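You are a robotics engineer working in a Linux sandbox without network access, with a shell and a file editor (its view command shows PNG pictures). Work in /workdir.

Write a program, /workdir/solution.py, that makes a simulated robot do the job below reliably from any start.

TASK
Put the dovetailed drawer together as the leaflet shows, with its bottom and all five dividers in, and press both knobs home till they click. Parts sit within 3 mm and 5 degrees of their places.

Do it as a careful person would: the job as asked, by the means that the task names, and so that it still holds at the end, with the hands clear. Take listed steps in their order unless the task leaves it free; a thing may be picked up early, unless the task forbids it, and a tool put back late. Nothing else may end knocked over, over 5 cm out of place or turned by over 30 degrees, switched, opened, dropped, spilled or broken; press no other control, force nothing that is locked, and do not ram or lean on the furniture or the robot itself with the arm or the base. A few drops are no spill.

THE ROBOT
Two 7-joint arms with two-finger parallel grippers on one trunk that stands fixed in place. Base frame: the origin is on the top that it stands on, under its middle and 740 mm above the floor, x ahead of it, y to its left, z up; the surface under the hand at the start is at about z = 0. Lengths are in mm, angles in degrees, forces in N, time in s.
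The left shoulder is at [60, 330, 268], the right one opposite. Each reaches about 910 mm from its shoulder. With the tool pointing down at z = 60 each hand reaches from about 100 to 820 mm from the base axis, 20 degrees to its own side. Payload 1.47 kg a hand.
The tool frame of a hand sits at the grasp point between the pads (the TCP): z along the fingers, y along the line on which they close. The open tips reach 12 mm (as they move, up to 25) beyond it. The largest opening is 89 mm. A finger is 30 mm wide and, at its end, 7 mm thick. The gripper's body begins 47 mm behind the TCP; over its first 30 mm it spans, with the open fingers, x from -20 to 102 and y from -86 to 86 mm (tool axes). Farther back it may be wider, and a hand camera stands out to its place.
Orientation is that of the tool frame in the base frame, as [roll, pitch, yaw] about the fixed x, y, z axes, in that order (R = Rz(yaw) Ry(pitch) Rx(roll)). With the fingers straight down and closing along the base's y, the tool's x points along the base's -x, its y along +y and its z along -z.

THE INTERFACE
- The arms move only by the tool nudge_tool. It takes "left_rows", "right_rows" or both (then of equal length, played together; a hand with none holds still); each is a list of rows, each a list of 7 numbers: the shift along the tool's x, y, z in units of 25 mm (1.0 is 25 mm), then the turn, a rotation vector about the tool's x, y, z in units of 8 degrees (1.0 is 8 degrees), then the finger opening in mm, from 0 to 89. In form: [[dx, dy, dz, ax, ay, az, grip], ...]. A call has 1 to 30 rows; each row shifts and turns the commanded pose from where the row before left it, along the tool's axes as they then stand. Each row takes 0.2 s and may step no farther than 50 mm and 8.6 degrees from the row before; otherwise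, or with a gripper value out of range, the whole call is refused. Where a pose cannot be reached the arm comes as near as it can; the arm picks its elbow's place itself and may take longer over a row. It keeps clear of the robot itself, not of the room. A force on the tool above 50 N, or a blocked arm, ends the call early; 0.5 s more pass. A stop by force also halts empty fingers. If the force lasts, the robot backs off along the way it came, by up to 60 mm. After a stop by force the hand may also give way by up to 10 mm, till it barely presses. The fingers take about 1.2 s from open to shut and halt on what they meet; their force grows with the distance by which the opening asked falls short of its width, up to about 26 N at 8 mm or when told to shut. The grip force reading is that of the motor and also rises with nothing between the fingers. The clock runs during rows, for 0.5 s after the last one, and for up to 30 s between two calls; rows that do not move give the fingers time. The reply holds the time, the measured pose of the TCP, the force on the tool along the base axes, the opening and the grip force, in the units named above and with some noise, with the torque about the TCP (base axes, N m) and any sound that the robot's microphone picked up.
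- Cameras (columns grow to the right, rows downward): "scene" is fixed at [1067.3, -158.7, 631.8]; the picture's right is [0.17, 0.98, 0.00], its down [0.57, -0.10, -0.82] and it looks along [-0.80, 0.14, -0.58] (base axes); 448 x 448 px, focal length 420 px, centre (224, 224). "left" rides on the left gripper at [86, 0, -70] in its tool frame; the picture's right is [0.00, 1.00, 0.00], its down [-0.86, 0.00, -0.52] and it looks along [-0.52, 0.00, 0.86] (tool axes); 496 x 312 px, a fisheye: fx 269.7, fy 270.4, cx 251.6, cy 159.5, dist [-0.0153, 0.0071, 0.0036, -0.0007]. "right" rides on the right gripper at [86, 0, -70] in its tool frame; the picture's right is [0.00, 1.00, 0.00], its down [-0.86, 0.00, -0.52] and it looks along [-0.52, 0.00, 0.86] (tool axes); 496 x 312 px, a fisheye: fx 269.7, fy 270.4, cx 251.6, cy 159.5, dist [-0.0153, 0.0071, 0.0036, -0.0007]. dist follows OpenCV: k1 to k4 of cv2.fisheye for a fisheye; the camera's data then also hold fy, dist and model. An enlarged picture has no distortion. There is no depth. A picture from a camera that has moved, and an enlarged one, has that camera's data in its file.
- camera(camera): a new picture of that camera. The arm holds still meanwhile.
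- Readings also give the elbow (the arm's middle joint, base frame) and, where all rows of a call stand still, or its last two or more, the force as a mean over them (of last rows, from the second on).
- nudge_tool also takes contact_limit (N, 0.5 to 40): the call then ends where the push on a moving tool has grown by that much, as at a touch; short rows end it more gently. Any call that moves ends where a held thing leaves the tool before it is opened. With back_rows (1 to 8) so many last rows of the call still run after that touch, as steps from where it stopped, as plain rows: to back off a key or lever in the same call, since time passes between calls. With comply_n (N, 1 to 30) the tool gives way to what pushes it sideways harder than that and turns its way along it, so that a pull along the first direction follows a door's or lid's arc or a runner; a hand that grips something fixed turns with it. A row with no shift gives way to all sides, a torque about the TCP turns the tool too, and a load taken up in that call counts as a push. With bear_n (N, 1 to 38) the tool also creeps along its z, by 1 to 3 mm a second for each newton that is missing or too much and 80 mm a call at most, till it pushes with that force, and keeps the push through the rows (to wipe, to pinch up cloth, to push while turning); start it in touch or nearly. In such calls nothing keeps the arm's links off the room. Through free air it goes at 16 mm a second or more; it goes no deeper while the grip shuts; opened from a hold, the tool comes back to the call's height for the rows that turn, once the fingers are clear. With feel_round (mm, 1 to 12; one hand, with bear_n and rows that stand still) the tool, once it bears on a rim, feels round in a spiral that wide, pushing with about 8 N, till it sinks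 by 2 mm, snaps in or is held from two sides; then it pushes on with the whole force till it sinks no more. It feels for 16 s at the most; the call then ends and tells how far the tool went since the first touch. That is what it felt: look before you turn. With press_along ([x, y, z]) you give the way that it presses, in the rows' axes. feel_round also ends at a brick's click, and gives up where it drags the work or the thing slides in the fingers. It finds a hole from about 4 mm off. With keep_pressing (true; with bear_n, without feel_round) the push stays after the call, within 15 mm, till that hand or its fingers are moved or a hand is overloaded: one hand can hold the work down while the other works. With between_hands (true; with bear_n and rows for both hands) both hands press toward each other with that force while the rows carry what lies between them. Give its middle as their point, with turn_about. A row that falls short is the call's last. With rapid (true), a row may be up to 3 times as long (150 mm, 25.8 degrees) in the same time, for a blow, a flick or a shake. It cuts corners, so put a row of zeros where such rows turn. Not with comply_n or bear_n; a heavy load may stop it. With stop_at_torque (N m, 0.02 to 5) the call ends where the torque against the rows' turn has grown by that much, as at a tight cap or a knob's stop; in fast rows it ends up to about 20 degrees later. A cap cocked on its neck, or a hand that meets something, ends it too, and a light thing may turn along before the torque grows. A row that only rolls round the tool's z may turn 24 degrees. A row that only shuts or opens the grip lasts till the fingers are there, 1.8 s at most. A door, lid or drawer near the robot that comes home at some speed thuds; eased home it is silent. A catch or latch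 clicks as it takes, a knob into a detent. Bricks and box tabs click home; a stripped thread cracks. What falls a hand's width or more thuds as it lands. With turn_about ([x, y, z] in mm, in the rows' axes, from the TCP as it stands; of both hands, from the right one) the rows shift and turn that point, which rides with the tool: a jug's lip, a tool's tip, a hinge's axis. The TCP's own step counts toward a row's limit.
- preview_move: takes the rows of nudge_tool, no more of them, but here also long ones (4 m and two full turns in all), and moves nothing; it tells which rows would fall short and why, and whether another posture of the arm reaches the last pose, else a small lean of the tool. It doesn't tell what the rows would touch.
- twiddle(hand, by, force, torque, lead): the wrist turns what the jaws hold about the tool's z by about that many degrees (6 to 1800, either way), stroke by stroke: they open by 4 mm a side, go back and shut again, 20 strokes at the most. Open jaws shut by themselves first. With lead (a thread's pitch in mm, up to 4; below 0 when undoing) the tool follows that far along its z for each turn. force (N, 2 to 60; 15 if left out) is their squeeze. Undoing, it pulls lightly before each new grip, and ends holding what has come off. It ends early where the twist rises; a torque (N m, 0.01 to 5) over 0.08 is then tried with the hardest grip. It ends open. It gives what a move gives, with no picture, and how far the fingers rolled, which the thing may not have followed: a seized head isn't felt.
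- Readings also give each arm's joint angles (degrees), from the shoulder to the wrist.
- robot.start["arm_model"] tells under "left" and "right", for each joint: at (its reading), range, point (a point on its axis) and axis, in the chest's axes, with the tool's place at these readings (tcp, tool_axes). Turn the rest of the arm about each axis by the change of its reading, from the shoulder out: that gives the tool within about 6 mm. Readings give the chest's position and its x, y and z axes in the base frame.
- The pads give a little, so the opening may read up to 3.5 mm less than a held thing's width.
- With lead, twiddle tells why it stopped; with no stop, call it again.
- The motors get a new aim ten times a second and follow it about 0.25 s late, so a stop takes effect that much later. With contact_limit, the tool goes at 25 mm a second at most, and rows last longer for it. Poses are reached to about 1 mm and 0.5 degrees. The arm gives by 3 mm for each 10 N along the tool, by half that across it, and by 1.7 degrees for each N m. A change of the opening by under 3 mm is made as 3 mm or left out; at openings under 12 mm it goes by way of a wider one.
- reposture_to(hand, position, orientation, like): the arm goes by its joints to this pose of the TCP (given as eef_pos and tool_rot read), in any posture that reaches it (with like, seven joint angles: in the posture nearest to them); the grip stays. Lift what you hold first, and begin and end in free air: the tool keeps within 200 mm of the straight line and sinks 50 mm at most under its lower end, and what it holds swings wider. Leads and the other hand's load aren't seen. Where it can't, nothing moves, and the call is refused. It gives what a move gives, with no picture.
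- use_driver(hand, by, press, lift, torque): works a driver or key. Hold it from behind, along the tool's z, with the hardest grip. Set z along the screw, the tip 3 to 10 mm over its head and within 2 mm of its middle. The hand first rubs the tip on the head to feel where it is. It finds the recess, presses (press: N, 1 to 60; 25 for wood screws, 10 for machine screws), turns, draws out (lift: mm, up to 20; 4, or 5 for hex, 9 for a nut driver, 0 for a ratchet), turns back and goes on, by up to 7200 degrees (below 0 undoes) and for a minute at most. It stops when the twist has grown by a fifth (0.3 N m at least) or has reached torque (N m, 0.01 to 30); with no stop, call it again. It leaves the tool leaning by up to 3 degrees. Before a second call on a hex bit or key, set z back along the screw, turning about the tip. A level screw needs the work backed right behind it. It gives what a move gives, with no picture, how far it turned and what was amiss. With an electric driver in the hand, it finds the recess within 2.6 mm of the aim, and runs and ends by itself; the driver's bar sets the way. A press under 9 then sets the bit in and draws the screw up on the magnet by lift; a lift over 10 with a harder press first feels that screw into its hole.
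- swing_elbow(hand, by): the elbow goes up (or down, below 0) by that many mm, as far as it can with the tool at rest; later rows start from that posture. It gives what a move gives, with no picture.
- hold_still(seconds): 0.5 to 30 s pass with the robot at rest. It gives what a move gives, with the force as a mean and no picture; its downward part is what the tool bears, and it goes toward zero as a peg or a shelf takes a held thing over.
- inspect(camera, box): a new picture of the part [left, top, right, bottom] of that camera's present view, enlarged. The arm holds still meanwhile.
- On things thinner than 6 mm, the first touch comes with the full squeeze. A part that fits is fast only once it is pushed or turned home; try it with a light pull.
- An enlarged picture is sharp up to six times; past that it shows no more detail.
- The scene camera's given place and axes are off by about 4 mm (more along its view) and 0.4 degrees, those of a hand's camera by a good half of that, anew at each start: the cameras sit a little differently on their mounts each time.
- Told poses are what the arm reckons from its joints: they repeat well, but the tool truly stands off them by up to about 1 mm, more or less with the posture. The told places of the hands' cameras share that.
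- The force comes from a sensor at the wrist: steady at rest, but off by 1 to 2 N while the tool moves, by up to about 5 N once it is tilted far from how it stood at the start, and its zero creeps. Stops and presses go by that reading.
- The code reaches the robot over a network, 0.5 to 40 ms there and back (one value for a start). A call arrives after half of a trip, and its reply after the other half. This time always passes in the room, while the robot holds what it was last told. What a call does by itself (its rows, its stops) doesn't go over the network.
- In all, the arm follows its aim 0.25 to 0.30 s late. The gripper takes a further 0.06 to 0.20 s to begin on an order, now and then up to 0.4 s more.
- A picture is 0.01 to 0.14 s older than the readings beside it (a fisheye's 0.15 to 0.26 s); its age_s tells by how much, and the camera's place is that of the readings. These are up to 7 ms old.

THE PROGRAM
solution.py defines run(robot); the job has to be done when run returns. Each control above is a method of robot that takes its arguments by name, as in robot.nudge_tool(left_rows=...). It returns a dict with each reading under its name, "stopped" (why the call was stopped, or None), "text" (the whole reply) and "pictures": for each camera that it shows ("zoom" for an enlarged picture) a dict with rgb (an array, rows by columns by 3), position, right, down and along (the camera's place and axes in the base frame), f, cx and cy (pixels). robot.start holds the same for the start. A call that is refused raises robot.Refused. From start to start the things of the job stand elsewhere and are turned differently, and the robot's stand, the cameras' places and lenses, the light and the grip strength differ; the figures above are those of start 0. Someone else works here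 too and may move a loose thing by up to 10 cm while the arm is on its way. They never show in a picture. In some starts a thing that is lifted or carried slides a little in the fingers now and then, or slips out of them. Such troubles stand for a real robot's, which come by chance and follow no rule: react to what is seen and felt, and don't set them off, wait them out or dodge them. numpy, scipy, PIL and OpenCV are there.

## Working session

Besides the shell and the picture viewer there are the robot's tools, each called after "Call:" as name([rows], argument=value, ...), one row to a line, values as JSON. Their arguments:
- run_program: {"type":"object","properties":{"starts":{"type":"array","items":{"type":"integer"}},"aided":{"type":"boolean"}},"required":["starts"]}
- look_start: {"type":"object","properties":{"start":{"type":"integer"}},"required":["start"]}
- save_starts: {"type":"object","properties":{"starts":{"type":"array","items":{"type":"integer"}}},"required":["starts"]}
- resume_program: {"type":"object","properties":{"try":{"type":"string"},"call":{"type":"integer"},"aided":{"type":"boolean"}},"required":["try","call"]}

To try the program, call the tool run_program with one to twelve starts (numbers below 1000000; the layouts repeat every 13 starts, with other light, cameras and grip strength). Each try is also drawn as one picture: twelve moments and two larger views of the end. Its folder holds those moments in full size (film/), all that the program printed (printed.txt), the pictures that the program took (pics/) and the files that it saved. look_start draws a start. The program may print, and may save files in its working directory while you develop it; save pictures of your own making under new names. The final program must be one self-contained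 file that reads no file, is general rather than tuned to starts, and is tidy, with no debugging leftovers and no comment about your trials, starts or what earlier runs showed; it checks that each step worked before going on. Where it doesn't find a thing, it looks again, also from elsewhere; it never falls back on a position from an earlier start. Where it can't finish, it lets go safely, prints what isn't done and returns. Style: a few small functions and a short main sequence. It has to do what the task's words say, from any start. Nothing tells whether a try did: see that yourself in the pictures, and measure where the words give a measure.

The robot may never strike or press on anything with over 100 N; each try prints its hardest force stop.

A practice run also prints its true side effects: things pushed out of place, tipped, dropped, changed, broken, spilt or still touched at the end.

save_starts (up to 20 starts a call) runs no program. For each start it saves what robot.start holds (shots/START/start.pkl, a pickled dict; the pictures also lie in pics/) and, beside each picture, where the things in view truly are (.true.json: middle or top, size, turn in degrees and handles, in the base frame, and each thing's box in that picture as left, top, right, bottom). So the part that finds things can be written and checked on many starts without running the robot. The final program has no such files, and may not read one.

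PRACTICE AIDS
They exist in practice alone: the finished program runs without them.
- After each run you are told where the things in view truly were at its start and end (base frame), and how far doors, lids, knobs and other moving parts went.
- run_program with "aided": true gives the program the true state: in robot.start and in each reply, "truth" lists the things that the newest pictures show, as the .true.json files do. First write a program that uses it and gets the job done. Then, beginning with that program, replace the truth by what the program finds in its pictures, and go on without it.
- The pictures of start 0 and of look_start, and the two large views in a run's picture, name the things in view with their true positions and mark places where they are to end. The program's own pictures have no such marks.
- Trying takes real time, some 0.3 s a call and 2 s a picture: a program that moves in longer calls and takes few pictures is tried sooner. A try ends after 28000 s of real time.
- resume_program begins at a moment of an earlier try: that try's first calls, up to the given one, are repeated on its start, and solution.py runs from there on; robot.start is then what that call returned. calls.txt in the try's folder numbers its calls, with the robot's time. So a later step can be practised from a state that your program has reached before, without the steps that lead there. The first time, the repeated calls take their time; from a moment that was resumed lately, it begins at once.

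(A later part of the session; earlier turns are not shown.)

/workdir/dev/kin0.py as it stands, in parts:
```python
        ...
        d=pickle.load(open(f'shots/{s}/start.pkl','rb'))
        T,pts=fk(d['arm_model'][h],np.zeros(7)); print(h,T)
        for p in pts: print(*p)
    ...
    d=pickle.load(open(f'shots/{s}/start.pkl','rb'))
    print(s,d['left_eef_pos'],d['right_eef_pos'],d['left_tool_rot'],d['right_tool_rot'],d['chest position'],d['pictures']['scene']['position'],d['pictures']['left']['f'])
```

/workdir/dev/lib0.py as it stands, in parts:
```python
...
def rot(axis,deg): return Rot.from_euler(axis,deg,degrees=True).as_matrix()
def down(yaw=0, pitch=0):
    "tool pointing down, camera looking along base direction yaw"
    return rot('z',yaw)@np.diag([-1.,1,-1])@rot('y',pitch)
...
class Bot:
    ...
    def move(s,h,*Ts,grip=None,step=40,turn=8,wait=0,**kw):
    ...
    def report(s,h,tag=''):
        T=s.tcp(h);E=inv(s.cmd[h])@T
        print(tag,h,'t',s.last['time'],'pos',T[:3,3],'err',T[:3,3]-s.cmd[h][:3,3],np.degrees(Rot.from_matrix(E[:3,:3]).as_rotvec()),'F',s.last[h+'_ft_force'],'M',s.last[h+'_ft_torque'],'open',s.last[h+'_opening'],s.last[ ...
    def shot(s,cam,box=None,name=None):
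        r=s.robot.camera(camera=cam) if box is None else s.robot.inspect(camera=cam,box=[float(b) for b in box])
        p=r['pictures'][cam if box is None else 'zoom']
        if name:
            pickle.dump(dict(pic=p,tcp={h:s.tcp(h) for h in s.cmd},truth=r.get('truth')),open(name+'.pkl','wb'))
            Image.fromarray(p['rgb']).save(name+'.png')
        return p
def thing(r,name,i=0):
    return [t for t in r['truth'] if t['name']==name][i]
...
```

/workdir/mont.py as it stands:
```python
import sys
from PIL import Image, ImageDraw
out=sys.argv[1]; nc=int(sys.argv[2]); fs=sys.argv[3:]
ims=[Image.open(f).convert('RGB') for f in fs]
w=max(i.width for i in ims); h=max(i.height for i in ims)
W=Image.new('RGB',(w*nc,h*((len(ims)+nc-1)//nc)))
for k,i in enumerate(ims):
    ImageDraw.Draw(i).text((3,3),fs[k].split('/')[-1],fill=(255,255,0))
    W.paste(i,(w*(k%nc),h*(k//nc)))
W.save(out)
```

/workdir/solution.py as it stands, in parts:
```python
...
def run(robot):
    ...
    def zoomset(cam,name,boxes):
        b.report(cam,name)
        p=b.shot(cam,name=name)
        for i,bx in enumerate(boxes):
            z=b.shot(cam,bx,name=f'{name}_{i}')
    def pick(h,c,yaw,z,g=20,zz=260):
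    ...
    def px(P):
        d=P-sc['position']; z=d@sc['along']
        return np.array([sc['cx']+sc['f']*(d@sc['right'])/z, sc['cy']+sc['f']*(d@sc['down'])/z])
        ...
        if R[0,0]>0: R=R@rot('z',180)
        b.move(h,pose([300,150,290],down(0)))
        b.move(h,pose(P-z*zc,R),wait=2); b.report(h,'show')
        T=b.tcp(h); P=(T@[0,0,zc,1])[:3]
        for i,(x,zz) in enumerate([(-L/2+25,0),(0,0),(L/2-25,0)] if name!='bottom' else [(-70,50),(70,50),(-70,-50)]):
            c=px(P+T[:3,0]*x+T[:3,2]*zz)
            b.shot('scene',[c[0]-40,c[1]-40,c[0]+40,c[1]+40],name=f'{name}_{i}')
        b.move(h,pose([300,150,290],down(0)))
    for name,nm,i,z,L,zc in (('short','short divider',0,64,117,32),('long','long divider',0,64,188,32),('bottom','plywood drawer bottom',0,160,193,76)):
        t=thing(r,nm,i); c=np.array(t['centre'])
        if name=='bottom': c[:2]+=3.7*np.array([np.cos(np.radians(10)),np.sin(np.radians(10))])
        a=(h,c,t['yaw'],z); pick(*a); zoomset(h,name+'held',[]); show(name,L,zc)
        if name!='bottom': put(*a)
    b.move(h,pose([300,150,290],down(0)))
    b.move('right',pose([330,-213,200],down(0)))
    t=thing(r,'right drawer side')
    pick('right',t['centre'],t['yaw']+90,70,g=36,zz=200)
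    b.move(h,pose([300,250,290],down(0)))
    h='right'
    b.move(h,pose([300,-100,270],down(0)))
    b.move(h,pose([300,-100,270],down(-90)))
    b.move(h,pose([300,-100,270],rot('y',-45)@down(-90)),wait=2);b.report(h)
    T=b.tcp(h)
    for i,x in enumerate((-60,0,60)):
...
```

View /workdir/pics/m.png

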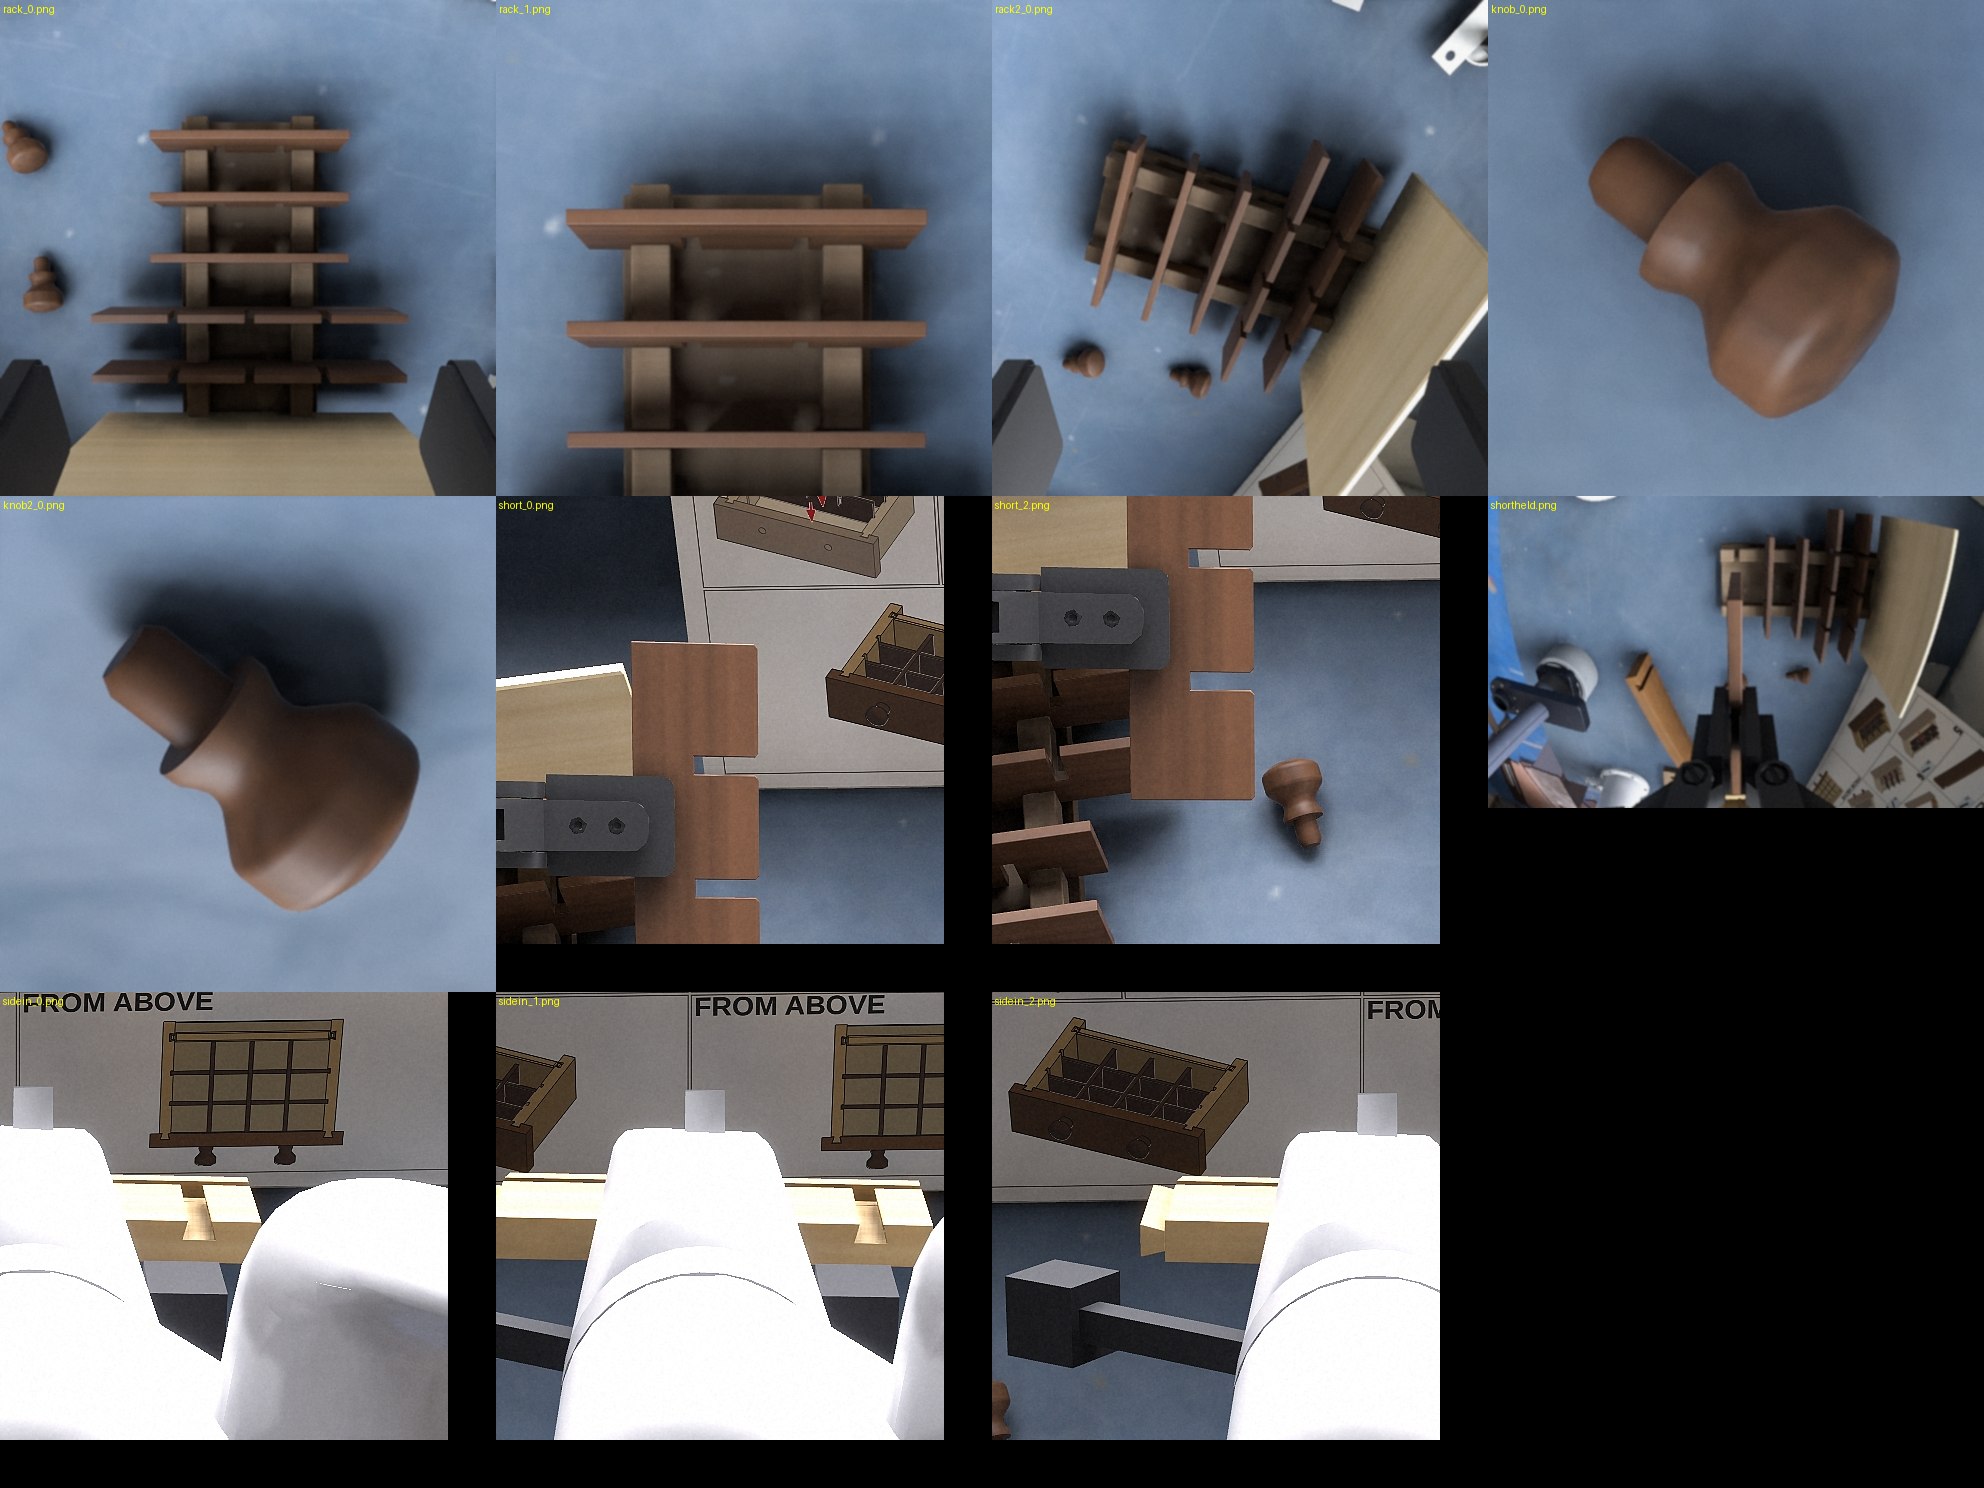

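```bash
cd /workdir; cat > dev/kin.py <<'EOF'
import cv2
import numpy as np
from scipy import ndimage
from scipy.spatial.transform import Rotation

inv = np.linalg.inv
norm = np.linalg.norm


def pose(x=0.0, y=0.0, z=0.0, rx=0.0, ry=0.0, rz=0.0):
    T = np.eye(4)
    T[:3, :3] = Rotation.from_euler("xyz", [rx, ry, rz], degrees=True).as_matrix()
    T[:3, 3] = x, y, z
    return T


def apply(T, points):
    return np.asarray(points, float) @ T[:3, :3].T + T[:3, 3]


def turn_of(R):
    return Rotation.from_matrix(R).as_rotvec()


def blend(A, B, s):
    T = np.eye(4)
    T[:3, :3] = A[:3, :3] @ Rotation.from_rotvec(s * turn_of(A[:3, :3].T @ B[:3, :3])).as_matrix()
    T[:3, 3] = A[:3, 3] + s * (B[:3, 3] - A[:3, 3])
    return T


DOWN = pose(ry=180)


class Chain:
    """Kinematics of one arm; angles in degrees, any number of postures at once."""

    def __init__(self, model, chest):
        self.range = np.array(model["range"])
        self.zero = np.array(model["at"])
        self.axis = np.array(model["axis"]) / norm(model["axis"], axis=1)[:, None]
        self.point = np.array(model["point"]) + chest
        self.tool = pose(*(model["tcp"] + chest))
        self.tool[:3, :3] = Rotation.from_matrix(np.transpose(model["tool_axes"])).as_matrix()
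        M = self.links(np.zeros((1, 7)))[0]
        self.axis = np.einsum("jab,jb->ja", M[:7, :3, :3], self.axis)
        self.point = np.einsum("jab,jb->ja", M[:7, :3, :3], self.point) + M[:7, :3, 3]
        self.tool, self.zero = M[7], np.zeros(7)

    def links(self, q):
        """How each of the seven links has moved from the zero posture, then the tool's pose."""
        a = np.radians(q - self.zero)[..., None, None]
        K = np.cross(np.eye(3), self.axis[:, None, :])
        S = np.tile(np.eye(4), (len(q), 8, 1, 1))
        S[:, :7, :3, :3] += np.sin(a) * K + (1 - np.cos(a)) * (K @ K)
        S[:, :7, :3, 3] = self.point - np.einsum("njab,jb->nja", S[:, :7, :3, :3], self.point)
        S[:, 7] = self.tool
        for j in range(1, 8):
            S[:, j] = S[:, j - 1] @ S[:, j]
        return S

    def solve(self, T, q, steps=40):
        """Postures near q that put the tool at T, and which of them do."""
        for _ in range(steps):
            M = self.links(q)
            tcp = M[:, 7]
            miss = np.hstack([(T[..., :3, 3] - tcp[:, :3, 3]) / 300,
                              turn_of(T[..., :3, :3] @ tcp[:, :3, :3].transpose(0, 2, 1))])
            size = norm(miss, axis=1)
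            axis = np.einsum("njab,jb->nja", M[:, :7, :3, :3], self.axis)
            point = np.einsum("njab,jb->nja", M[:, :7, :3, :3], self.point) + M[:, :7, :3, 3]
            J = np.concatenate([np.cross(axis, tcp[:, None, :3, 3] - point) / 300, axis], axis=2)
            ease = np.radians(np.clip(q, self.range[:, 0] + 12, self.range[:, 1] - 12) - q) * 0.3
            want = miss * np.minimum(1, 0.4 / (size + 1e-9))[:, None] - np.einsum("nja,nj->na", J, ease)
            gain = np.linalg.solve(J.transpose(0, 2, 1) @ J + 2e-4 * np.eye(6), want[..., None])
            q = np.clip(q + np.degrees((J @ gain)[..., 0] + ease), *self.range.T)
        return q, size < 2e-3

    def seeds(self, T):
        """A spread of elbow-up postures that face T."""
        d = T[:3, 3] - 200 * T[:3, 2] - self.point[0]
        facing = np.degrees(np.arctan2(d[1], d[0])) * self.axis[0, 2]
        return np.array([[facing - swing, -20, swing, 130, roll, 70, wrist] for swing in (-45, 0, 45)
                         for roll in (-70, 0, 70) for wrist in (-120, 0, 120)], float)

    def strain(self, q):
        """How awkward postures are: near a stop, wrist straight, or elbow swung far out."""
        margin = np.minimum(q - self.range[:, 0], self.range[:, 1] - q)
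        return ((np.maximum(0, 1 - margin / 20) ** 2).sum(1) * 4 + np.maximum(0, 1 - abs(q[:, 5]) / 25) ** 2 * 2
                + (q[:, 2] / 90) ** 2 + (q[:, 4] / 150) ** 2 + (np.maximum(0, abs(q[:, 1]) - 50) / 40) ** 2)
EOF
cat > dev/t1.py <<'EOF'
exec(open('dev/kin.py').read())
import pickle,time
np.set_printoptions(precision=1, suppress=True, linewidth=160)
d=pickle.load(open('shots/9/start.pkl','rb'))
C={h:Chain(d['arm_model'][h],np.array(d['chest position'])) for h in('left','right')}
def best(h,T):
    c=C[h];q,ok=c.solve(T,c.seeds(T)); s=c.strain(q)+1e3*~ok; i=s.argmin(); return q[i],round(s[i],2),ok.sum()
t=time.time()
for yaw in (52,232):
    for z in (150,300):
        print(yaw,z,best('left',pose(12,185,z,rz=yaw)@DOWN),best('right',pose(12,185,z,rz=yaw)@DOWN))
    print(best('left',pose(38,164,60,rz=yaw)@DOWN))
print(time.time()-t)
c=C['right']
q=np.array([[79.5,-42.5,-33.4,165.9,-27.2,54.7,-110.2]]);T=c.links(q)[0,7]
for i in range(12):
    q,ok=c.solve(pose(z=-5*(i+1))@T,q,3)
print(q,'sim: [81.1,-29.7,-40.0,170.1,-31.5,37.7,-109.4]')
q=np.array([[104.1, -12.5, -41.2, 147.0, -12.2, 43.2, -107.7]]);T=c.links(q)[0,7]
for i in range(13):
    q,ok=c.solve(pose(z=-4*(i+1))@T,q,3)
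print(q,'sim: [105.7, -2.1, -43.0, 149.6, -2.8, 32.1, -115.0]')
# nominal mount
Ms=[]
for s in range(13):
    d=pickle.load(open(f'shots/{s}/start.pkl','rb'))
    for h in C:
        p=d['pictures'][h];K=np.eye(4);K[:3,:3]=np.array([p['right'],p['down'],p['along']]).T;K[:3,3]=p['position']
        Ms.append(inv(pose(*d[h+'_eef_pos'],*d[h+'_tool_rot']))@K)
np.set_printoptions(precision=4)
print(np.mean(Ms,0),np.std(Ms,0))
EOF
python3 dev/t1.py
cat > dev/e7.py <<'EOF'
import time
def run(robot):
    b=Bot(robot); r=robot.start
    C={h:Chain(r['arm_model'][h],np.array(r['chest position'])) for h in('left','right')}
    def go(h,T):
        c=C[h];q,ok=c.solve(T,c.seeds(T)); q0=np.array(b.last[h+'_joint angles']); s=c.strain(q)+1e3*~ok+abs(q-q0).max(1)/400; q=q[s.argmin()]
        t0=b.last['time'];w=time.time()
        try:
            b.last=robot.reposture_to(hand=h,position=T[:3,3].tolist(),orientation=Rot.from_matrix(T[:3,:3]).as_euler('xyz',degrees=True).tolist(),like=q.tolist())
            b.cmd[h]=T
            print('want',q,'maxd',abs(q-q0).max(),'dt',b.last['time']-t0,'wall',time.time()-w); b.report(h)
        except robot.Refused as e: print('refused',e,q)
    def zoomset(cam,name,boxes):
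        b.move(cam,wait=1)
        w=time.time()
        p=b.shot(cam,name=name); print('pic',time.time()-w)
        for i,bx in enumerate(boxes):
            w=time.time();z=b.shot(cam,bx,name=f'{name}_{i}'); print('zoom',time.time()-w,z['rgb'].shape)
    def pick(h,c,yaw,z,g=20,zz=260):
        go(h,pose([c[0],c[1],zz],down(yaw))); b.move(h,grip=g,wait=3)
        b.move(h,pose([c[0],c[1],z],down(yaw)),wait=2)
        b.move(h,grip=0,wait=6); b.report(h,'gripped')
        b.move(h,pose([c[0],c[1],zz],down(yaw)))
    def put(h,c,yaw,z,g=20,zz=260):
        go(h,pose([c[0],c[1],zz],down(yaw)))
        b.move(h,pose([c[0],c[1],z+30],down(yaw)),wait=2)
        b.move(h,pose([c[0],c[1],z],down(yaw)),step=4,contact_limit=5); b.report(h,'put')
        b.move(h,grip=g,wait=6)
        b.move(h,pose([c[0],c[1],zz],down(yaw)))
    sc=r['pictures']['scene']
    def px(P):
        d=P-sc['position']; z=d@sc['along']
        return np.array([sc['cx']+sc['f']*(d@sc['right'])/z, sc['cy']+sc['f']*(d@sc['down'])/z])
    def show(h,name,pts,zc,flip=False,tilt=0):
        P=np.array([300,20,380.])
        ray=sc['position']-P; ray/=np.linalg.norm(ray)
        z=np.array([0,-1. if h=='left' else 1,0]); z-=ray*(z@ray); z/=np.linalg.norm(z)
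        y=ray
        R=np.array([np.cross(y,z),y,z]).T
        if (R[0,0]>0)!=flip: R=R@rot('z',180)
        if tilt: R=rot('y',tilt)@R
        go(h,pose(P-z*zc,R)); b.move(h,wait=2)
        T=b.tcp(h); P=(T@[0,0,zc,1])[:3]
        for i,(x,zz) in enumerate(pts):
            c=px(P+T[:3,0]*x+T[:3,2]*zz)
            b.shot('scene',[c[0]-37,c[1]-37,c[0]+37,c[1]+37],name=f'{name}_{i}')
    h='left'
    go('right',pose([330,-400,330],down(0)))
    t=thing(r,'long divider',0); a=(h,t['centre'],t['yaw']+180,64); pick(*a); zoomset(h,'longheld',[[200,0,300,200]]); show(h,'long',[(-70,0),(0,0),(70,0)],32); show(h,'longend',[(80,0),(-80,0)],32,tilt=-75); put(*a)
    t=thing(r,'plywood drawer bottom'); c=np.array(t['centre']);c[:2]+=3.7*np.array([np.cos(np.radians(10)),np.sin(np.radians(10))])
    pick(h,c,t['yaw']+180,160,zz=300); zoomset(h,'botheld',[[150,0,350,100]]); show(h,'bottom',[(-75,50),(75,50),(-75,-50)],76); show(h,'botend',[(90,55),(-90,55)],76,tilt=-75)
    go(h,pose([330,330,330],down(0)))
    h='right'
    t=thing(r,'right drawer side'); pick(h,t['centre'],t['yaw']+90,70,g=36)
    show(h,'sA',[(-55,0),(0,0),(55,0)],40); show(h,'sB',[(-55,0),(0,0),(55,0)],40,flip=True); show(h,'sC',[(-70,0),(70,0)],40,tilt=-80); show(h,'sD',[(-70,0),(70,0)],40,flip=True,tilt=-80)
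EOF
python3 - <<'EOF'
k=open('/workdir/dev/kin.py').read().replace('pose(','pose6(')
open('/workdir/solution.py','w').write(k+open('/workdir/dev/lib0.py').read()+open('/workdir/dev/e7.py').read())
EOF
```

```text
52 150 (array([141.9, -86.3, -31.7, 175.8, -31.6,  89.9,  11.7]), np.float64(3.17), np.int64(27)) (array([  96.3,   13.7,   -1.1,  113.1,    0.3,   53.2, -136.9]), np.float64(0.0), np.int64(17))
52 300 (array([111.6, -68.3,  -1.5, 150.7,  -1.4,  97.5, -17.2]), np.float64(0.21), np.int64(27)) (array([  94.9,    7.4,    0.5,   96.1,   -0.1,   76.5, -136.6]), np.float64(0.0), np.int64(17))
(array([ 98.2, -61.5,  -1.7, 181. ,  -1.9,  53. , -29.4]), np.float64(1004.08), np.int64(0))
232 150 (array([ 71.5, -88.1,  34. , 175.4,  34. ,  91.9, 126.1]), np.float64(3.17), np.int64(27)) (array([ 92.5,  13.8,   3. , 113. ,  -0.9,  53.2,  44. ]), np.float64(0.0), np.int64(24))
232 300 (array([100.1, -68.5,   3.8, 150.7,   3.6,  97.7, 154. ]), np.float64(0.22), np.int64(27)) (array([93.7,  7.5,  1.8, 96. , -0.2, 76.5, 43.5]), np.float64(0.0), np.int64(24))
(array([ 98.8, -61.5,  -3.2, 181. ,  -3.6,  53. , 151.4]), np.float64(1004.08), np.int64(0))
0.2353057861328125
[[  80.5  -29.4  -39.4  170.1  -31.    37.5 -109.9]] sim: [81.1,-29.7,-40.0,170.1,-31.5,37.7,-109.4]
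[[ 106.8   -2.2  -43.9  149.7   -3.1   32.  -114.7]] sim: [105.7, -2.1, -43.0, 149.6, -2.8, 32.1, -115.0]
[[  0.0001  -0.8557  -0.5175  85.6946]
 [  1.       0.0001   0.       0.0116]
 [  0.      -0.5175   0.8557 -70.3808]
 [  0.       0.       0.       1.    ]] [[0.0011 0.0004 0.0007 0.4735]
 [0.     0.0011 0.0011 0.4497]
 [0.0011 0.0007 0.0004 0.3701]
 [0.     0.     0.     0.    ]]
```

Call:
run_program(starts=[9], aided=true)

```text
start 9: the program crashed; ended at 0 s after 0 calls; force stops 0; side effects: none; picture: runs/009_start9/film.png
truly, at the start (base frame, mm): oak drawer front middle [179.0, -53.0, 31.0], turned -67.0 degrees; left drawer side middle [314.0, -213.0, 31.0], turned -78.0 degrees; right drawer side middle [368.0, -271.0, 31.0], turned -85.0 degrees; drawer back middle [330.0, -378.0, 25.0], turned 6.0 degrees; plywood drawer bottom middle [426.0, 214.0, 84.0], turned -80.0 degrees; long divider middle [358.0, 202.0, 32.0], turned -80.0 degrees; long divider middle [393.0, 208.0, 32.0], turned -80.0 degrees; short divider middle [252.0, 183.0, 32.0], turned -80.0 degrees; short divider middle [287.0, 189.0, 32.0], turned -80.0 degrees; short divider middle [322.0, 196.0, 32.0], turned -80.0 degrees; walnut knob middle [275.0, 30.0, 10.0], turned -97.0 degrees; walnut knob middle [365.0, 60.0, 10.0], turned -161.0 degrees; dovetailed drawer leaflet middle [581.0, -94.0, 133.0], turned -88.0 degrees; divider rack middle [340.0, 199.0, 13.0], turned -80.0 degrees; cup hinge middle [395.0, 397.0, 38.0], turned -99.0 degrees; knob block middle [185.0, -270.0, 8.0], turned -90.0 degrees
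truly, at the end (base frame, mm): oak drawer front middle [179.0, -53.0, 31.0], turned -67.0 degrees; left drawer side middle [314.0, -213.0, 31.0], turned -78.0 degrees; right drawer side middle [368.0, -271.0, 31.0], turned -85.0 degrees; drawer back middle [330.0, -378.0, 25.0], turned 6.0 degrees; plywood drawer bottom middle [426.0, 214.0, 84.0], turned -80.0 degrees; long divider middle [358.0, 202.0, 32.0], turned -80.0 degrees; long divider middle [393.0, 208.0, 32.0], turned -80.0 degrees; short divider middle [252.0, 183.0, 32.0], turned -80.0 degrees; short divider middle [287.0, 189.0, 32.0], turned -80.0 degrees; short divider middle [322.0, 196.0, 32.0], turned -80.0 degrees; walnut knob middle [275.0, 30.0, 10.0], turned -97.0 degrees; walnut knob middle [365.0, 60.0, 10.0], turned -161.0 degrees; dovetailed drawer leaflet middle [581.0, -94.0, 133.0], turned -88.0 degrees; divider rack middle [340.0, 199.0, 13.0], turned -80.0 degrees; cup hinge middle [395.0, 397.0, 38.0], turned -99.0 degrees; knob block middle [185.0, -270.0, 8.0], turned -90.0 degrees
Traceback (most recent call last):
  File "solution.py", line 158, in run
    C={h:Chain(r['arm_model'][h],np.array(r['chest position'])) for h in('left','right')}
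         ~~~~~^^^^^^^^^^^^^^^^^^^^^^^^^^^^^^^^^^^^^^^^^^^^^^^^^
  File "solution.py", line 44, in __init__
    self.tool[:3, :3] = Rotation.from_matrix(np.transpose6(model["tool_axes"])).as_matrix()
                                             ^^^^^^^^^^^^^
AttributeError: module 'numpy' has no attribute 'transpose6'. Did you mean: 'transpose'?
```

```bash
cd /workdir; cut -c1-210 runs/009_start9/printed.txt
```

```text
Traceback (most recent call last):
  File "solution.py", line 158, in run
    C={h:Chain(r['arm_model'][h],np.array(r['chest position'])) for h in('left','right')}
         ~~~~~^^^^^^^^^^^^^^^^^^^^^^^^^^^^^^^^^^^^^^^^^^^^^^^^^
  File "solution.py", line 44, in __init__
    self.tool[:3, :3] = Rotation.from_matrix(np.transpose6(model["tool_axes"])).as_matrix()
                                             ^^^^^^^^^^^^^
AttributeError: module 'numpy' has no attribute 'transpose6'. Did you mean: 'transpose'?
```

```bash
cd /workdir; sed -i 's/transpose6/transpose/g' solution.py
```

```text
(no output)
```

Call:
run_program(starts=[9], aided=true)

```text
start 9: the program crashed; ended at 68 s after 46 calls; force stops 0; side effects: dr side right is still touched; dr bottom is still touched; picture: runs/010_start9/film.png
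truly, at the start (base frame, mm): oak drawer front middle [179.0, -53.0, 31.0], turned -67.0 degrees; left drawer side middle [314.0, -213.0, 31.0], turned -78.0 degrees; right drawer side middle [368.0, -271.0, 31.0], turned -85.0 degrees; drawer back middle [330.0, -378.0, 25.0], turned 6.0 degrees; plywood drawer bottom middle [426.0, 214.0, 84.0], turned -80.0 degrees; long divider middle [358.0, 202.0, 32.0], turned -80.0 degrees; long divider middle [393.0, 208.0, 32.0], turned -80.0 degrees; short divider middle [252.0, 183.0, 32.0], turned -80.0 degrees; short divider middle [287.0, 189.0, 32.0], turned -80.0 degrees; short divider middle [322.0, 196.0, 32.0], turned -80.0 degrees; walnut knob middle [275.0, 30.0, 10.0], turned -97.0 degrees; walnut knob middle [365.0, 60.0, 10.0], turned -161.0 degrees; dovetailed drawer leaflet middle [581.0, -94.0, 133.0], turned -88.0 degrees; divider rack middle [340.0, 199.0, 13.0], turned -80.0 degrees; cup hinge middle [395.0, 397.0, 38.0], turned -99.0 degrees; knob block middle [185.0, -270.0, 8.0], turned -90.0 degrees
truly, at the end (base frame, mm): oak drawer front middle [179.0, -53.0, 31.0], turned -67.0 degrees; left drawer side middle [314.0, -213.0, 31.0], turned -78.0 degrees; right drawer side middle [368.0, -271.0, 221.0], turned -85.0 degrees; drawer back middle [330.0, -378.0, 25.0], turned 6.0 degrees; plywood drawer bottom middle [329.0, 330.0, 254.0], turned -180.0 degrees; long divider middle [358.0, 202.0, 32.0], turned -80.0 degrees; long divider middle [393.0, 208.0, 32.0], turned -80.0 degrees; short divider middle [251.0, 183.0, 32.0], turned -80.0 degrees; short divider middle [286.0, 189.0, 32.0], turned -80.0 degrees; short divider middle [322.0, 195.0, 32.0], turned -80.0 degrees; walnut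 knob middle [275.0, 30.0, 10.0], turned -97.0 degrees; walnut knob middle [365.0, 60.0, 10.0], turned -161.0 degrees; cup hinge middle [315.0, 397.0, 38.0], turned -78.0 degrees; knob block middle [185.0, -270.0, 8.0], turned -90.0 degrees; cup hinge middle [395.0, 397.0, 38.0], turned -99.0 degrees; dovetailed drawer leaflet middle [581.0, -94.0, 133.0], turned -88.0 degrees
r [-0.14 -0.44 -0.2 ] [-0.  -0.2 -0.1] F [0.0, 0.3, -0.1] M [-0.07, 0.09, -0.01] open 4.8 26.6 q [17.1, -10.4, 0.4, 140.1, -0.1, 50.4, -62.4]
pic 0.7296957969665527
zoom 0.8065481185913086 (496, 496, 3)
want [  8.53 -54.32  -5.71 163.58  82.58  77.06 126.42] maxd 188.91842758818348 dt 5.399999999999999 wall 3.978006601333618
 left t 49.9 pos [294.3  94.6 388.3] err [ 0.37 -0.66 -0.4 ] [-0.02  0.11 -0.22] F [0.2, 0.0, -0.3] M [0.12, 0.01, -0.04] open 4.8 26.1 q [8.5, -54.2, -5.6, 163.5, 82.6, 77.1, 126.6]
want [ 14.74 -56.58 -10.79 169.34  90.97  72.65  45.18] maxd 81.41952795146773 dt 2.8999999999999986 wall 1.9799654483795166
 left t 53.8 pos [293.7  95.5 388.9] err [-0.23  0.24  0.2 ] [-0.08 -0.02 -0.13] F [0.2, 0.2, -0.9] M [0.04, 0.01, -0.05] open 4.8 26.7 q [14.4, -56.7, -10.6, 169.4, 91.0, 72.9, 45.4]
want [-47.81 -50.36  29.32 133.76  22.18  92.5  152.92] maxd 107.41973909246357 dt 3.3000000000000043 wall 2.652949094772339
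 left t 58.1 pos [329.8 329.9 330.4] err [-0.2 -0.1  0.4] [-0.  -0.2 -0.2] F [-0.1, 0.3, -0.6] M [-0.06, -0.01, -0.01] open 4.8 26.5 q [-47.6, -50.5, 29.1, 133.9, 22.2, 92.4, 153.1]
want [  49.11  -38.27  -30.6   140.23  -19.07   74.79 -155.61] maxd 28.307982422910825 dt 1.2999999999999972 wall 1.2026445865631104
 right t 59.4 pos [ 367.9 -270.8  260.2] err [-0.1  0.2  0.2] [ 0.2 -0.  -0.2] F [0.2, 0.3, 0.3] M [-0.04, 0.02, 0.0] open 88.7 0.0 q [48.8, -38.1, -30.2, 140.2, -18.9, 74.8, -155.9]
gripped right t 66.1 pos [ 367.7 -271.7   70.5] err [-0.3 -0.7  0.5] [ 0.1 -0.1 -0.2] F [-0.2, 0.0, -0.2] M [0.02, -0.03, 0.0] open 13.9 28.1 q [52.0, -16.5, -44.8, 159.4, -21.0, 34.2, -159.2]
Traceback (most recent call last):
  File "solution.py", line 209, in run
    show(h,'sA',[(-55,0),(0,0),(55,0)],40); show(h,'sB',[(-55,0),(0,0),(55,0)],40,flip=True); show(h,'sC',[(-70,0),(70,0)],40,tilt=-80); show(h,'sD',[(-70,0),(70,0)],40,flip=True,tilt=-80)
    ~~~~^^^^^^^^^^^^^^^^^^^^^^^^^^^^^^^^^^
  File "solution.py", line 191, in show
    z=np.array([0,-1. if h=='left' else 1,0]); z-=ray*(z@ray); z/=np.linalg.norm(z)
                                               ^^^^^^^^^^^^^^
numpy._core._exceptions._UFuncOutputCastingError: Cannot cast ufunc 'subtract' output from dtype('float64') to dtype('int64') with casting rule 'same_kind'
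```

```bash
cd /workdir; cut -c1-210 runs/010_start9/printed.txt
```

```text
want [  58.37  -62.49  -39.18  130.65  -35.07  102.74 -151.07] maxd 39.690754906499535 dt 1.6 wall 0.7262787818908691
 right t 1.6 pos [ 329.4 -400.   330.2] err [-0.6  0.   0.2] [0.  0.  0.1] F [-0.2, -0.2, 0.0] M [0.02, -0.04, 0.0] open 88.7 0.0 q [58.9, -62.9, -39.2, 130.6, -35.3, 103.2, -150.5]
want [ 15.55 -30.08   6.45 139.36   3.42  70.59 -60.  ] maxd 91.30200179310027 dt 2.6 wall 1.0409491062164307
 left t 4.2 pos [358.2 202.2 259.9] err [ 0.2  0.2 -0.1] [ 0.1  0.2 -0. ] F [0.2, 0.2, 0.1] M [-0.03, 0.02, 0.0] open 88.7 0.1 q [15.5, -30.3, 6.4, 139.6, 3.5, 70.3, -60.2]
gripped left t 10.7 pos [357.7 201.7  64.1] err [-0.3 -0.3  0.1] [ 0. -0. -0.] F [0.1, 0.6, 0.1] M [-0.08, 0.0, 0.0] open 4.8 26.3 q [15.4, -9.0, 8.3, 158.2, 2.5, 30.8, -58.5]
pic 0.9456298351287842
zoom 0.9316670894622803 (496, 496, 3)
want [ 29.91 -51.54  -9.13 162.51  87.83  58.2  123.95] maxd 183.64886300292284 dt 5.399999999999999 wall 5.1854307651519775
 left t 18.4 pos [297.4  51.7 383.3] err [-0.04  0.01 -0.36] [0.14 0.14 0.19] F [0.3, 0.2, -0.1] M [0.0, 0.01, -0.07] open 4.8 26.9 q [28.8, -51.3, -8.6, 162.4, 87.9, 59.3, 123.7]
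want [ 48.23 -56.22 -22.55 166.67  96.95  45.66  36.46] maxd 87.24450532566003 dt 3.0 wall 2.296706199645996
 left t 22.4 pos [297.3  51.7 383.3] err [-0.14  0.01 -0.36] [-0.09 -0.03 -0.24] F [0.5, 0.4, 0.2] M [0.06, 0.01, -0.1] open 4.8 26.6 q [46.4, -55.8, -21.3, 166.9, 97.6, 47.1, 36.7]
want [ 22.67 -29.87   0.49 139.39   0.26  70.48 -56.99] maxd 97.34348754782091 dt 4.200000000000003 wall 3.6994738578796387
 left t 27.6 pos [358.  202.4 260.3] err [0.  0.4 0.3] [-0.2  0.  -0.1] F [0.5, 0.0, 0.5] M [0.0, 0.07, 0.0] open 4.8 26.8 q [24.3, -29.8, -1.0, 139.2, -0.4, 70.6, -56.4]
put left t 31.7 pos [358.  201.9  64.1] err [ 0.  -0.1  0.1] [-0.2 -0.1 -0.1] F [0.2, 0.3, 1.1] M [-0.03, 0.05, 0.01] open 4.8 27.0 q [24.3, -8.7, -1.1, 157.9, -0.2, 31.0, -56.5]
want [ 16.7  -17.8    0.55 123.19   0.18  74.61 -62.82] maxd 16.311485022580925 dt 1.3000000000000043 wall 0.9132952690124512
 left t 36.6 pos [429.9 214.8 299.9] err [ 0.26  0.16 -0.1 ] [-0.1  0.1 -0.1] F [-0.3, 0.7, -0.3] M [-0.12, -0.04, -0.01] open 20.1 0.1 q [17.0, -17.7, 0.2, 123.2, 0.2, 74.6, -62.8]
gripped left t 42.4 pos [429.5 214.2 159.8] err [-0.14 -0.44 -0.2 ] [-0.  -0.2 -0.1] F [0.0, 0.3, -0.1] M [-0.07, 0.09, -0.01] open 4.8 26.6 q [17.1, -10.4, 0.4, 140.1, -0.1, 50.4, -62.4]
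pic 0.7296957969665527
zoom 0.8065481185913086 (496, 496, 3)
want [  8.53 -54.32  -5.71 163.58  82.58  77.06 126.42] maxd 188.91842758818348 dt 5.399999999999999 wall 3.978006601333618
 left t 49.9 pos [294.3  94.6 388.3] err [ 0.37 -0.66 -0.4 ] [-0.02  0.11 -0.22] F [0.2, 0.0, -0.3] M [0.12, 0.01, -0.04] open 4.8 26.1 q [8.5, -54.2, -5.6, 163.5, 82.6, 77.1, 126.6]
want [ 14.74 -56.58 -10.79 169.34  90.97  72.65  45.18] maxd 81.41952795146773 dt 2.8999999999999986 wall 1.9799654483795166
 left t 53.8 pos [293.7  95.5 388.9] err [-0.23  0.24  0.2 ] [-0.08 -0.02 -0.13] F [0.2, 0.2, -0.9] M [0.04, 0.01, -0.05] open 4.8 26.7 q [14.4, -56.7, -10.6, 169.4, 91.0, 72.9, 45.4]
want [-47.81 -50.36  29.32 133.76  22.18  92.5  152.92] maxd 107.41973909246357 dt 3.3000000000000043 wall 2.652949094772339
 left t 58.1 pos [329.8 329.9 330.4] err [-0.2 -0.1  0.4] [-0.  -0.2 -0.2] F [-0.1, 0.3, -0.6] M [-0.06, -0.01, -0.01] open 4.8 26.5 q [-47.6, -50.5, 29.1, 133.9, 22.2, 92.4, 153.1]
want [  49.11  -38.27  -30.6   140.23  -19.07   74.79 -155.61] maxd 28.307982422910825 dt 1.2999999999999972 wall 1.2026445865631104
 right t 59.4 pos [ 367.9 -270.8  260.2] err [-0.1  0.2  0.2] [ 0.2 -0.  -0.2] F [0.2, 0.3, 0.3] M [-0.04, 0.02, 0.0] open 88.7 0.0 q [48.8, -38.1, -30.2, 140.2, -18.9, 74.8, -155.9]
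gripped right t 66.1 pos [ 367.7 -271.7   70.5] err [-0.3 -0.7  0.5] [ 0.1 -0.1 -0.2] F [-0.2, 0.0, -0.2] M [0.02, -0.03, 0.0] open 13.9 28.1 q [52.0, -16.5, -44.8, 159.4, -21.0, 34.2, -159.2]
Traceback (most recent call last):
  File "solution.py", line 209, in run
    show(h,'sA',[(-55,0),(0,0),(55,0)],40); show(h,'sB',[(-55,0),(0,0),(55,0)],40,flip=True); show(h,'sC',[(-70,0),(70,0)],40,tilt=-80); show(h,'sD',[(-70,0),(70,0)],40,flip=True,tilt=-80)
    ~~~~^^^^^^^^^^^^^^^^^^^^^^^^^^^^^^^^^^
  File "solution.py", line 191, in show
    z=np.array([0,-1. if h=='left' else 1,0]); z-=ray*(z@ray); z/=np.linalg.norm(z)
                                               ^^^^^^^^^^^^^^
numpy._core._exceptions._UFuncOutputCastingError: Cannot cast ufunc 'subtract' output from dtype('float64') to dtype('int64') with casting rule 'same_kind'
```

```bash
cd /workdir; python3 - <<'EOF'
s=open('solution.py').read()
s=s.replace("else 1,0]); z-=","else 1.,0]); z-=")
i=s.index("    h='left'\n    go('right'"); j=s.index("    show(h,'sA'")
s=s[:i]+"    h='right'; b.grip[h]=0\n"+s[j:]
s=s.replace("sc=r['pictures']['scene']","sc=b.shot('scene')")
s=s.replace("r['arm_model']","AM").replace("import time\n","import time\nAM=%r\n"%__import__('pickle').load(open('shots/9/start.pkl','rb'))['arm_model'])
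s=s.replace("b=Bot(robot); r=robot.start","b=Bot(robot); r=robot.start; print(r.keys())")
open('solution.py','w').write(s)
EOF
cd runs/010_start9; python3 ../../mont.py ../../pics/m.png 4 long_0.png long_1.png long_2.png longheld_0.png longend_0.png longend_1.png botend_0.png botend_1.png bottom_0.png bottom_1.png bottom_2.png botheld.png
```

```text
(no output)
```

Call:
resume_program(try="010_start9", call=46, aided=true)

```text
start 9: the program ran to its end; ended at 83 s after 19 calls; force stops 0; side effects: dr side right is still touched; dr bottom is still touched; picture: runs/011_start9/film.png
truly, at the start (base frame, mm): oak drawer front middle [179.0, -53.0, 31.0], turned -67.0 degrees; left drawer side middle [314.0, -213.0, 31.0], turned -78.0 degrees; right drawer side middle [368.0, -271.0, 31.0], turned -85.0 degrees; drawer back middle [330.0, -378.0, 25.0], turned 6.0 degrees; plywood drawer bottom middle [426.0, 214.0, 84.0], turned -80.0 degrees; long divider middle [358.0, 202.0, 32.0], turned -80.0 degrees; long divider middle [393.0, 208.0, 32.0], turned -80.0 degrees; short divider middle [252.0, 183.0, 32.0], turned -80.0 degrees; short divider middle [287.0, 189.0, 32.0], turned -80.0 degrees; short divider middle [322.0, 196.0, 32.0], turned -80.0 degrees; walnut knob middle [275.0, 30.0, 10.0], turned -97.0 degrees; walnut knob middle [365.0, 60.0, 10.0], turned -161.0 degrees; dovetailed drawer leaflet middle [581.0, -94.0, 133.0], turned -88.0 degrees; divider rack middle [340.0, 199.0, 13.0], turned -80.0 degrees; cup hinge middle [395.0, 397.0, 38.0], turned -99.0 degrees; knob block middle [185.0, -270.0, 8.0], turned -90.0 degrees
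truly, at the end (base frame, mm): oak drawer front middle [179.0, -53.0, 31.0], turned -67.0 degrees; left drawer side middle [314.0, -213.0, 31.0], turned -78.0 degrees; right drawer side middle [299.0, 20.0, 373.0], turned 9.0 degrees; drawer back middle [330.0, -378.0, 25.0], turned 6.0 degrees; plywood drawer bottom middle [329.0, 330.0, 254.0], turned -180.0 degrees; long divider middle [358.0, 202.0, 32.0], turned -80.0 degrees; long divider middle [393.0, 208.0, 32.0], turned -80.0 degrees; short divider middle [251.0, 183.0, 32.0], turned -80.0 degrees; short divider middle [286.0, 189.0, 32.0], turned -80.0 degrees; short divider middle [322.0, 195.0, 32.0], turned -80.0 degrees; walnut knob middle [275.0, 30.0, 10.0], turned -97.0 degrees; walnut knob middle [365.0, 60.0, 10.0], turned -161.0 degrees; cup hinge middle [315.0, 397.0, 38.0], turned -78.0 degrees; cup hinge middle [395.0, 397.0, 38.0], turned -99.0 degrees; hinge cover middle [232.0, 397.0, 5.0], turned -84.0 degrees; divider rack middle [339.0, 199.0, 13.0], turned -80.0 degrees
dict_keys(['stopped', 'text', 'time', 'left_eef_pos', 'left_tool_rot', 'left_ft_force', 'left_ft_torque', 'left_opening', 'left_finger_force', 'left_joint angles', 'left_elbow', 'right_eef_pos', 'right_tool_rot', 'right_ft_force', 'right_ft_torque', 'right_opening', 'right_finger_force', 'right_joint angles', 'right_elbow', "right joints allow a turn about the tool's z of", 'chest position', 'chest axes', 'truth', 'pictures', 'arm_model'])
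want [ 26.51 -31.1   -9.71 158.82  99.76  80.51 104.54] maxd 260.7388636512578 dt 7.0 wall 8.360626697540283
 right t 74.7 pos [303.4 -19.9 375.9] err [ 0.2  -0.29  0.48] [-0.08  0.01 -0.07] F [0.1, 0.2, -0.6] M [0.02, -0.01, 0.0] open 13.9 27.7 q [27.0, -31.1, -10.2, 158.8, 99.6, 80.4, 104.5]
refused it found no way there; nothing moved [ 22.44 -30.84  -6.22 158.87 100.47  82.45 -75.13]
want [ 25.63 -33.    -7.78 154.23  89.72  75.96  33.75] maxd 70.7463331751591 dt 2.8000000000000114 wall 2.482677698135376
 right t 79.9 pos [303.8 -19.6 375.3] err [ 0.6   0.01 -0.12] [ 0.04 -0.11  0.22] F [-0.2, 0.2, -0.6] M [0.01, -0.01, -0.05] open 13.9 27.8 q [25.1, -32.8, -7.3, 154.2, 89.9, 76.4, 33.8]
refused it found no way there; nothing moved [  25.49  -33.04   -7.65  154.26   89.75   76.02 -146.22]
```

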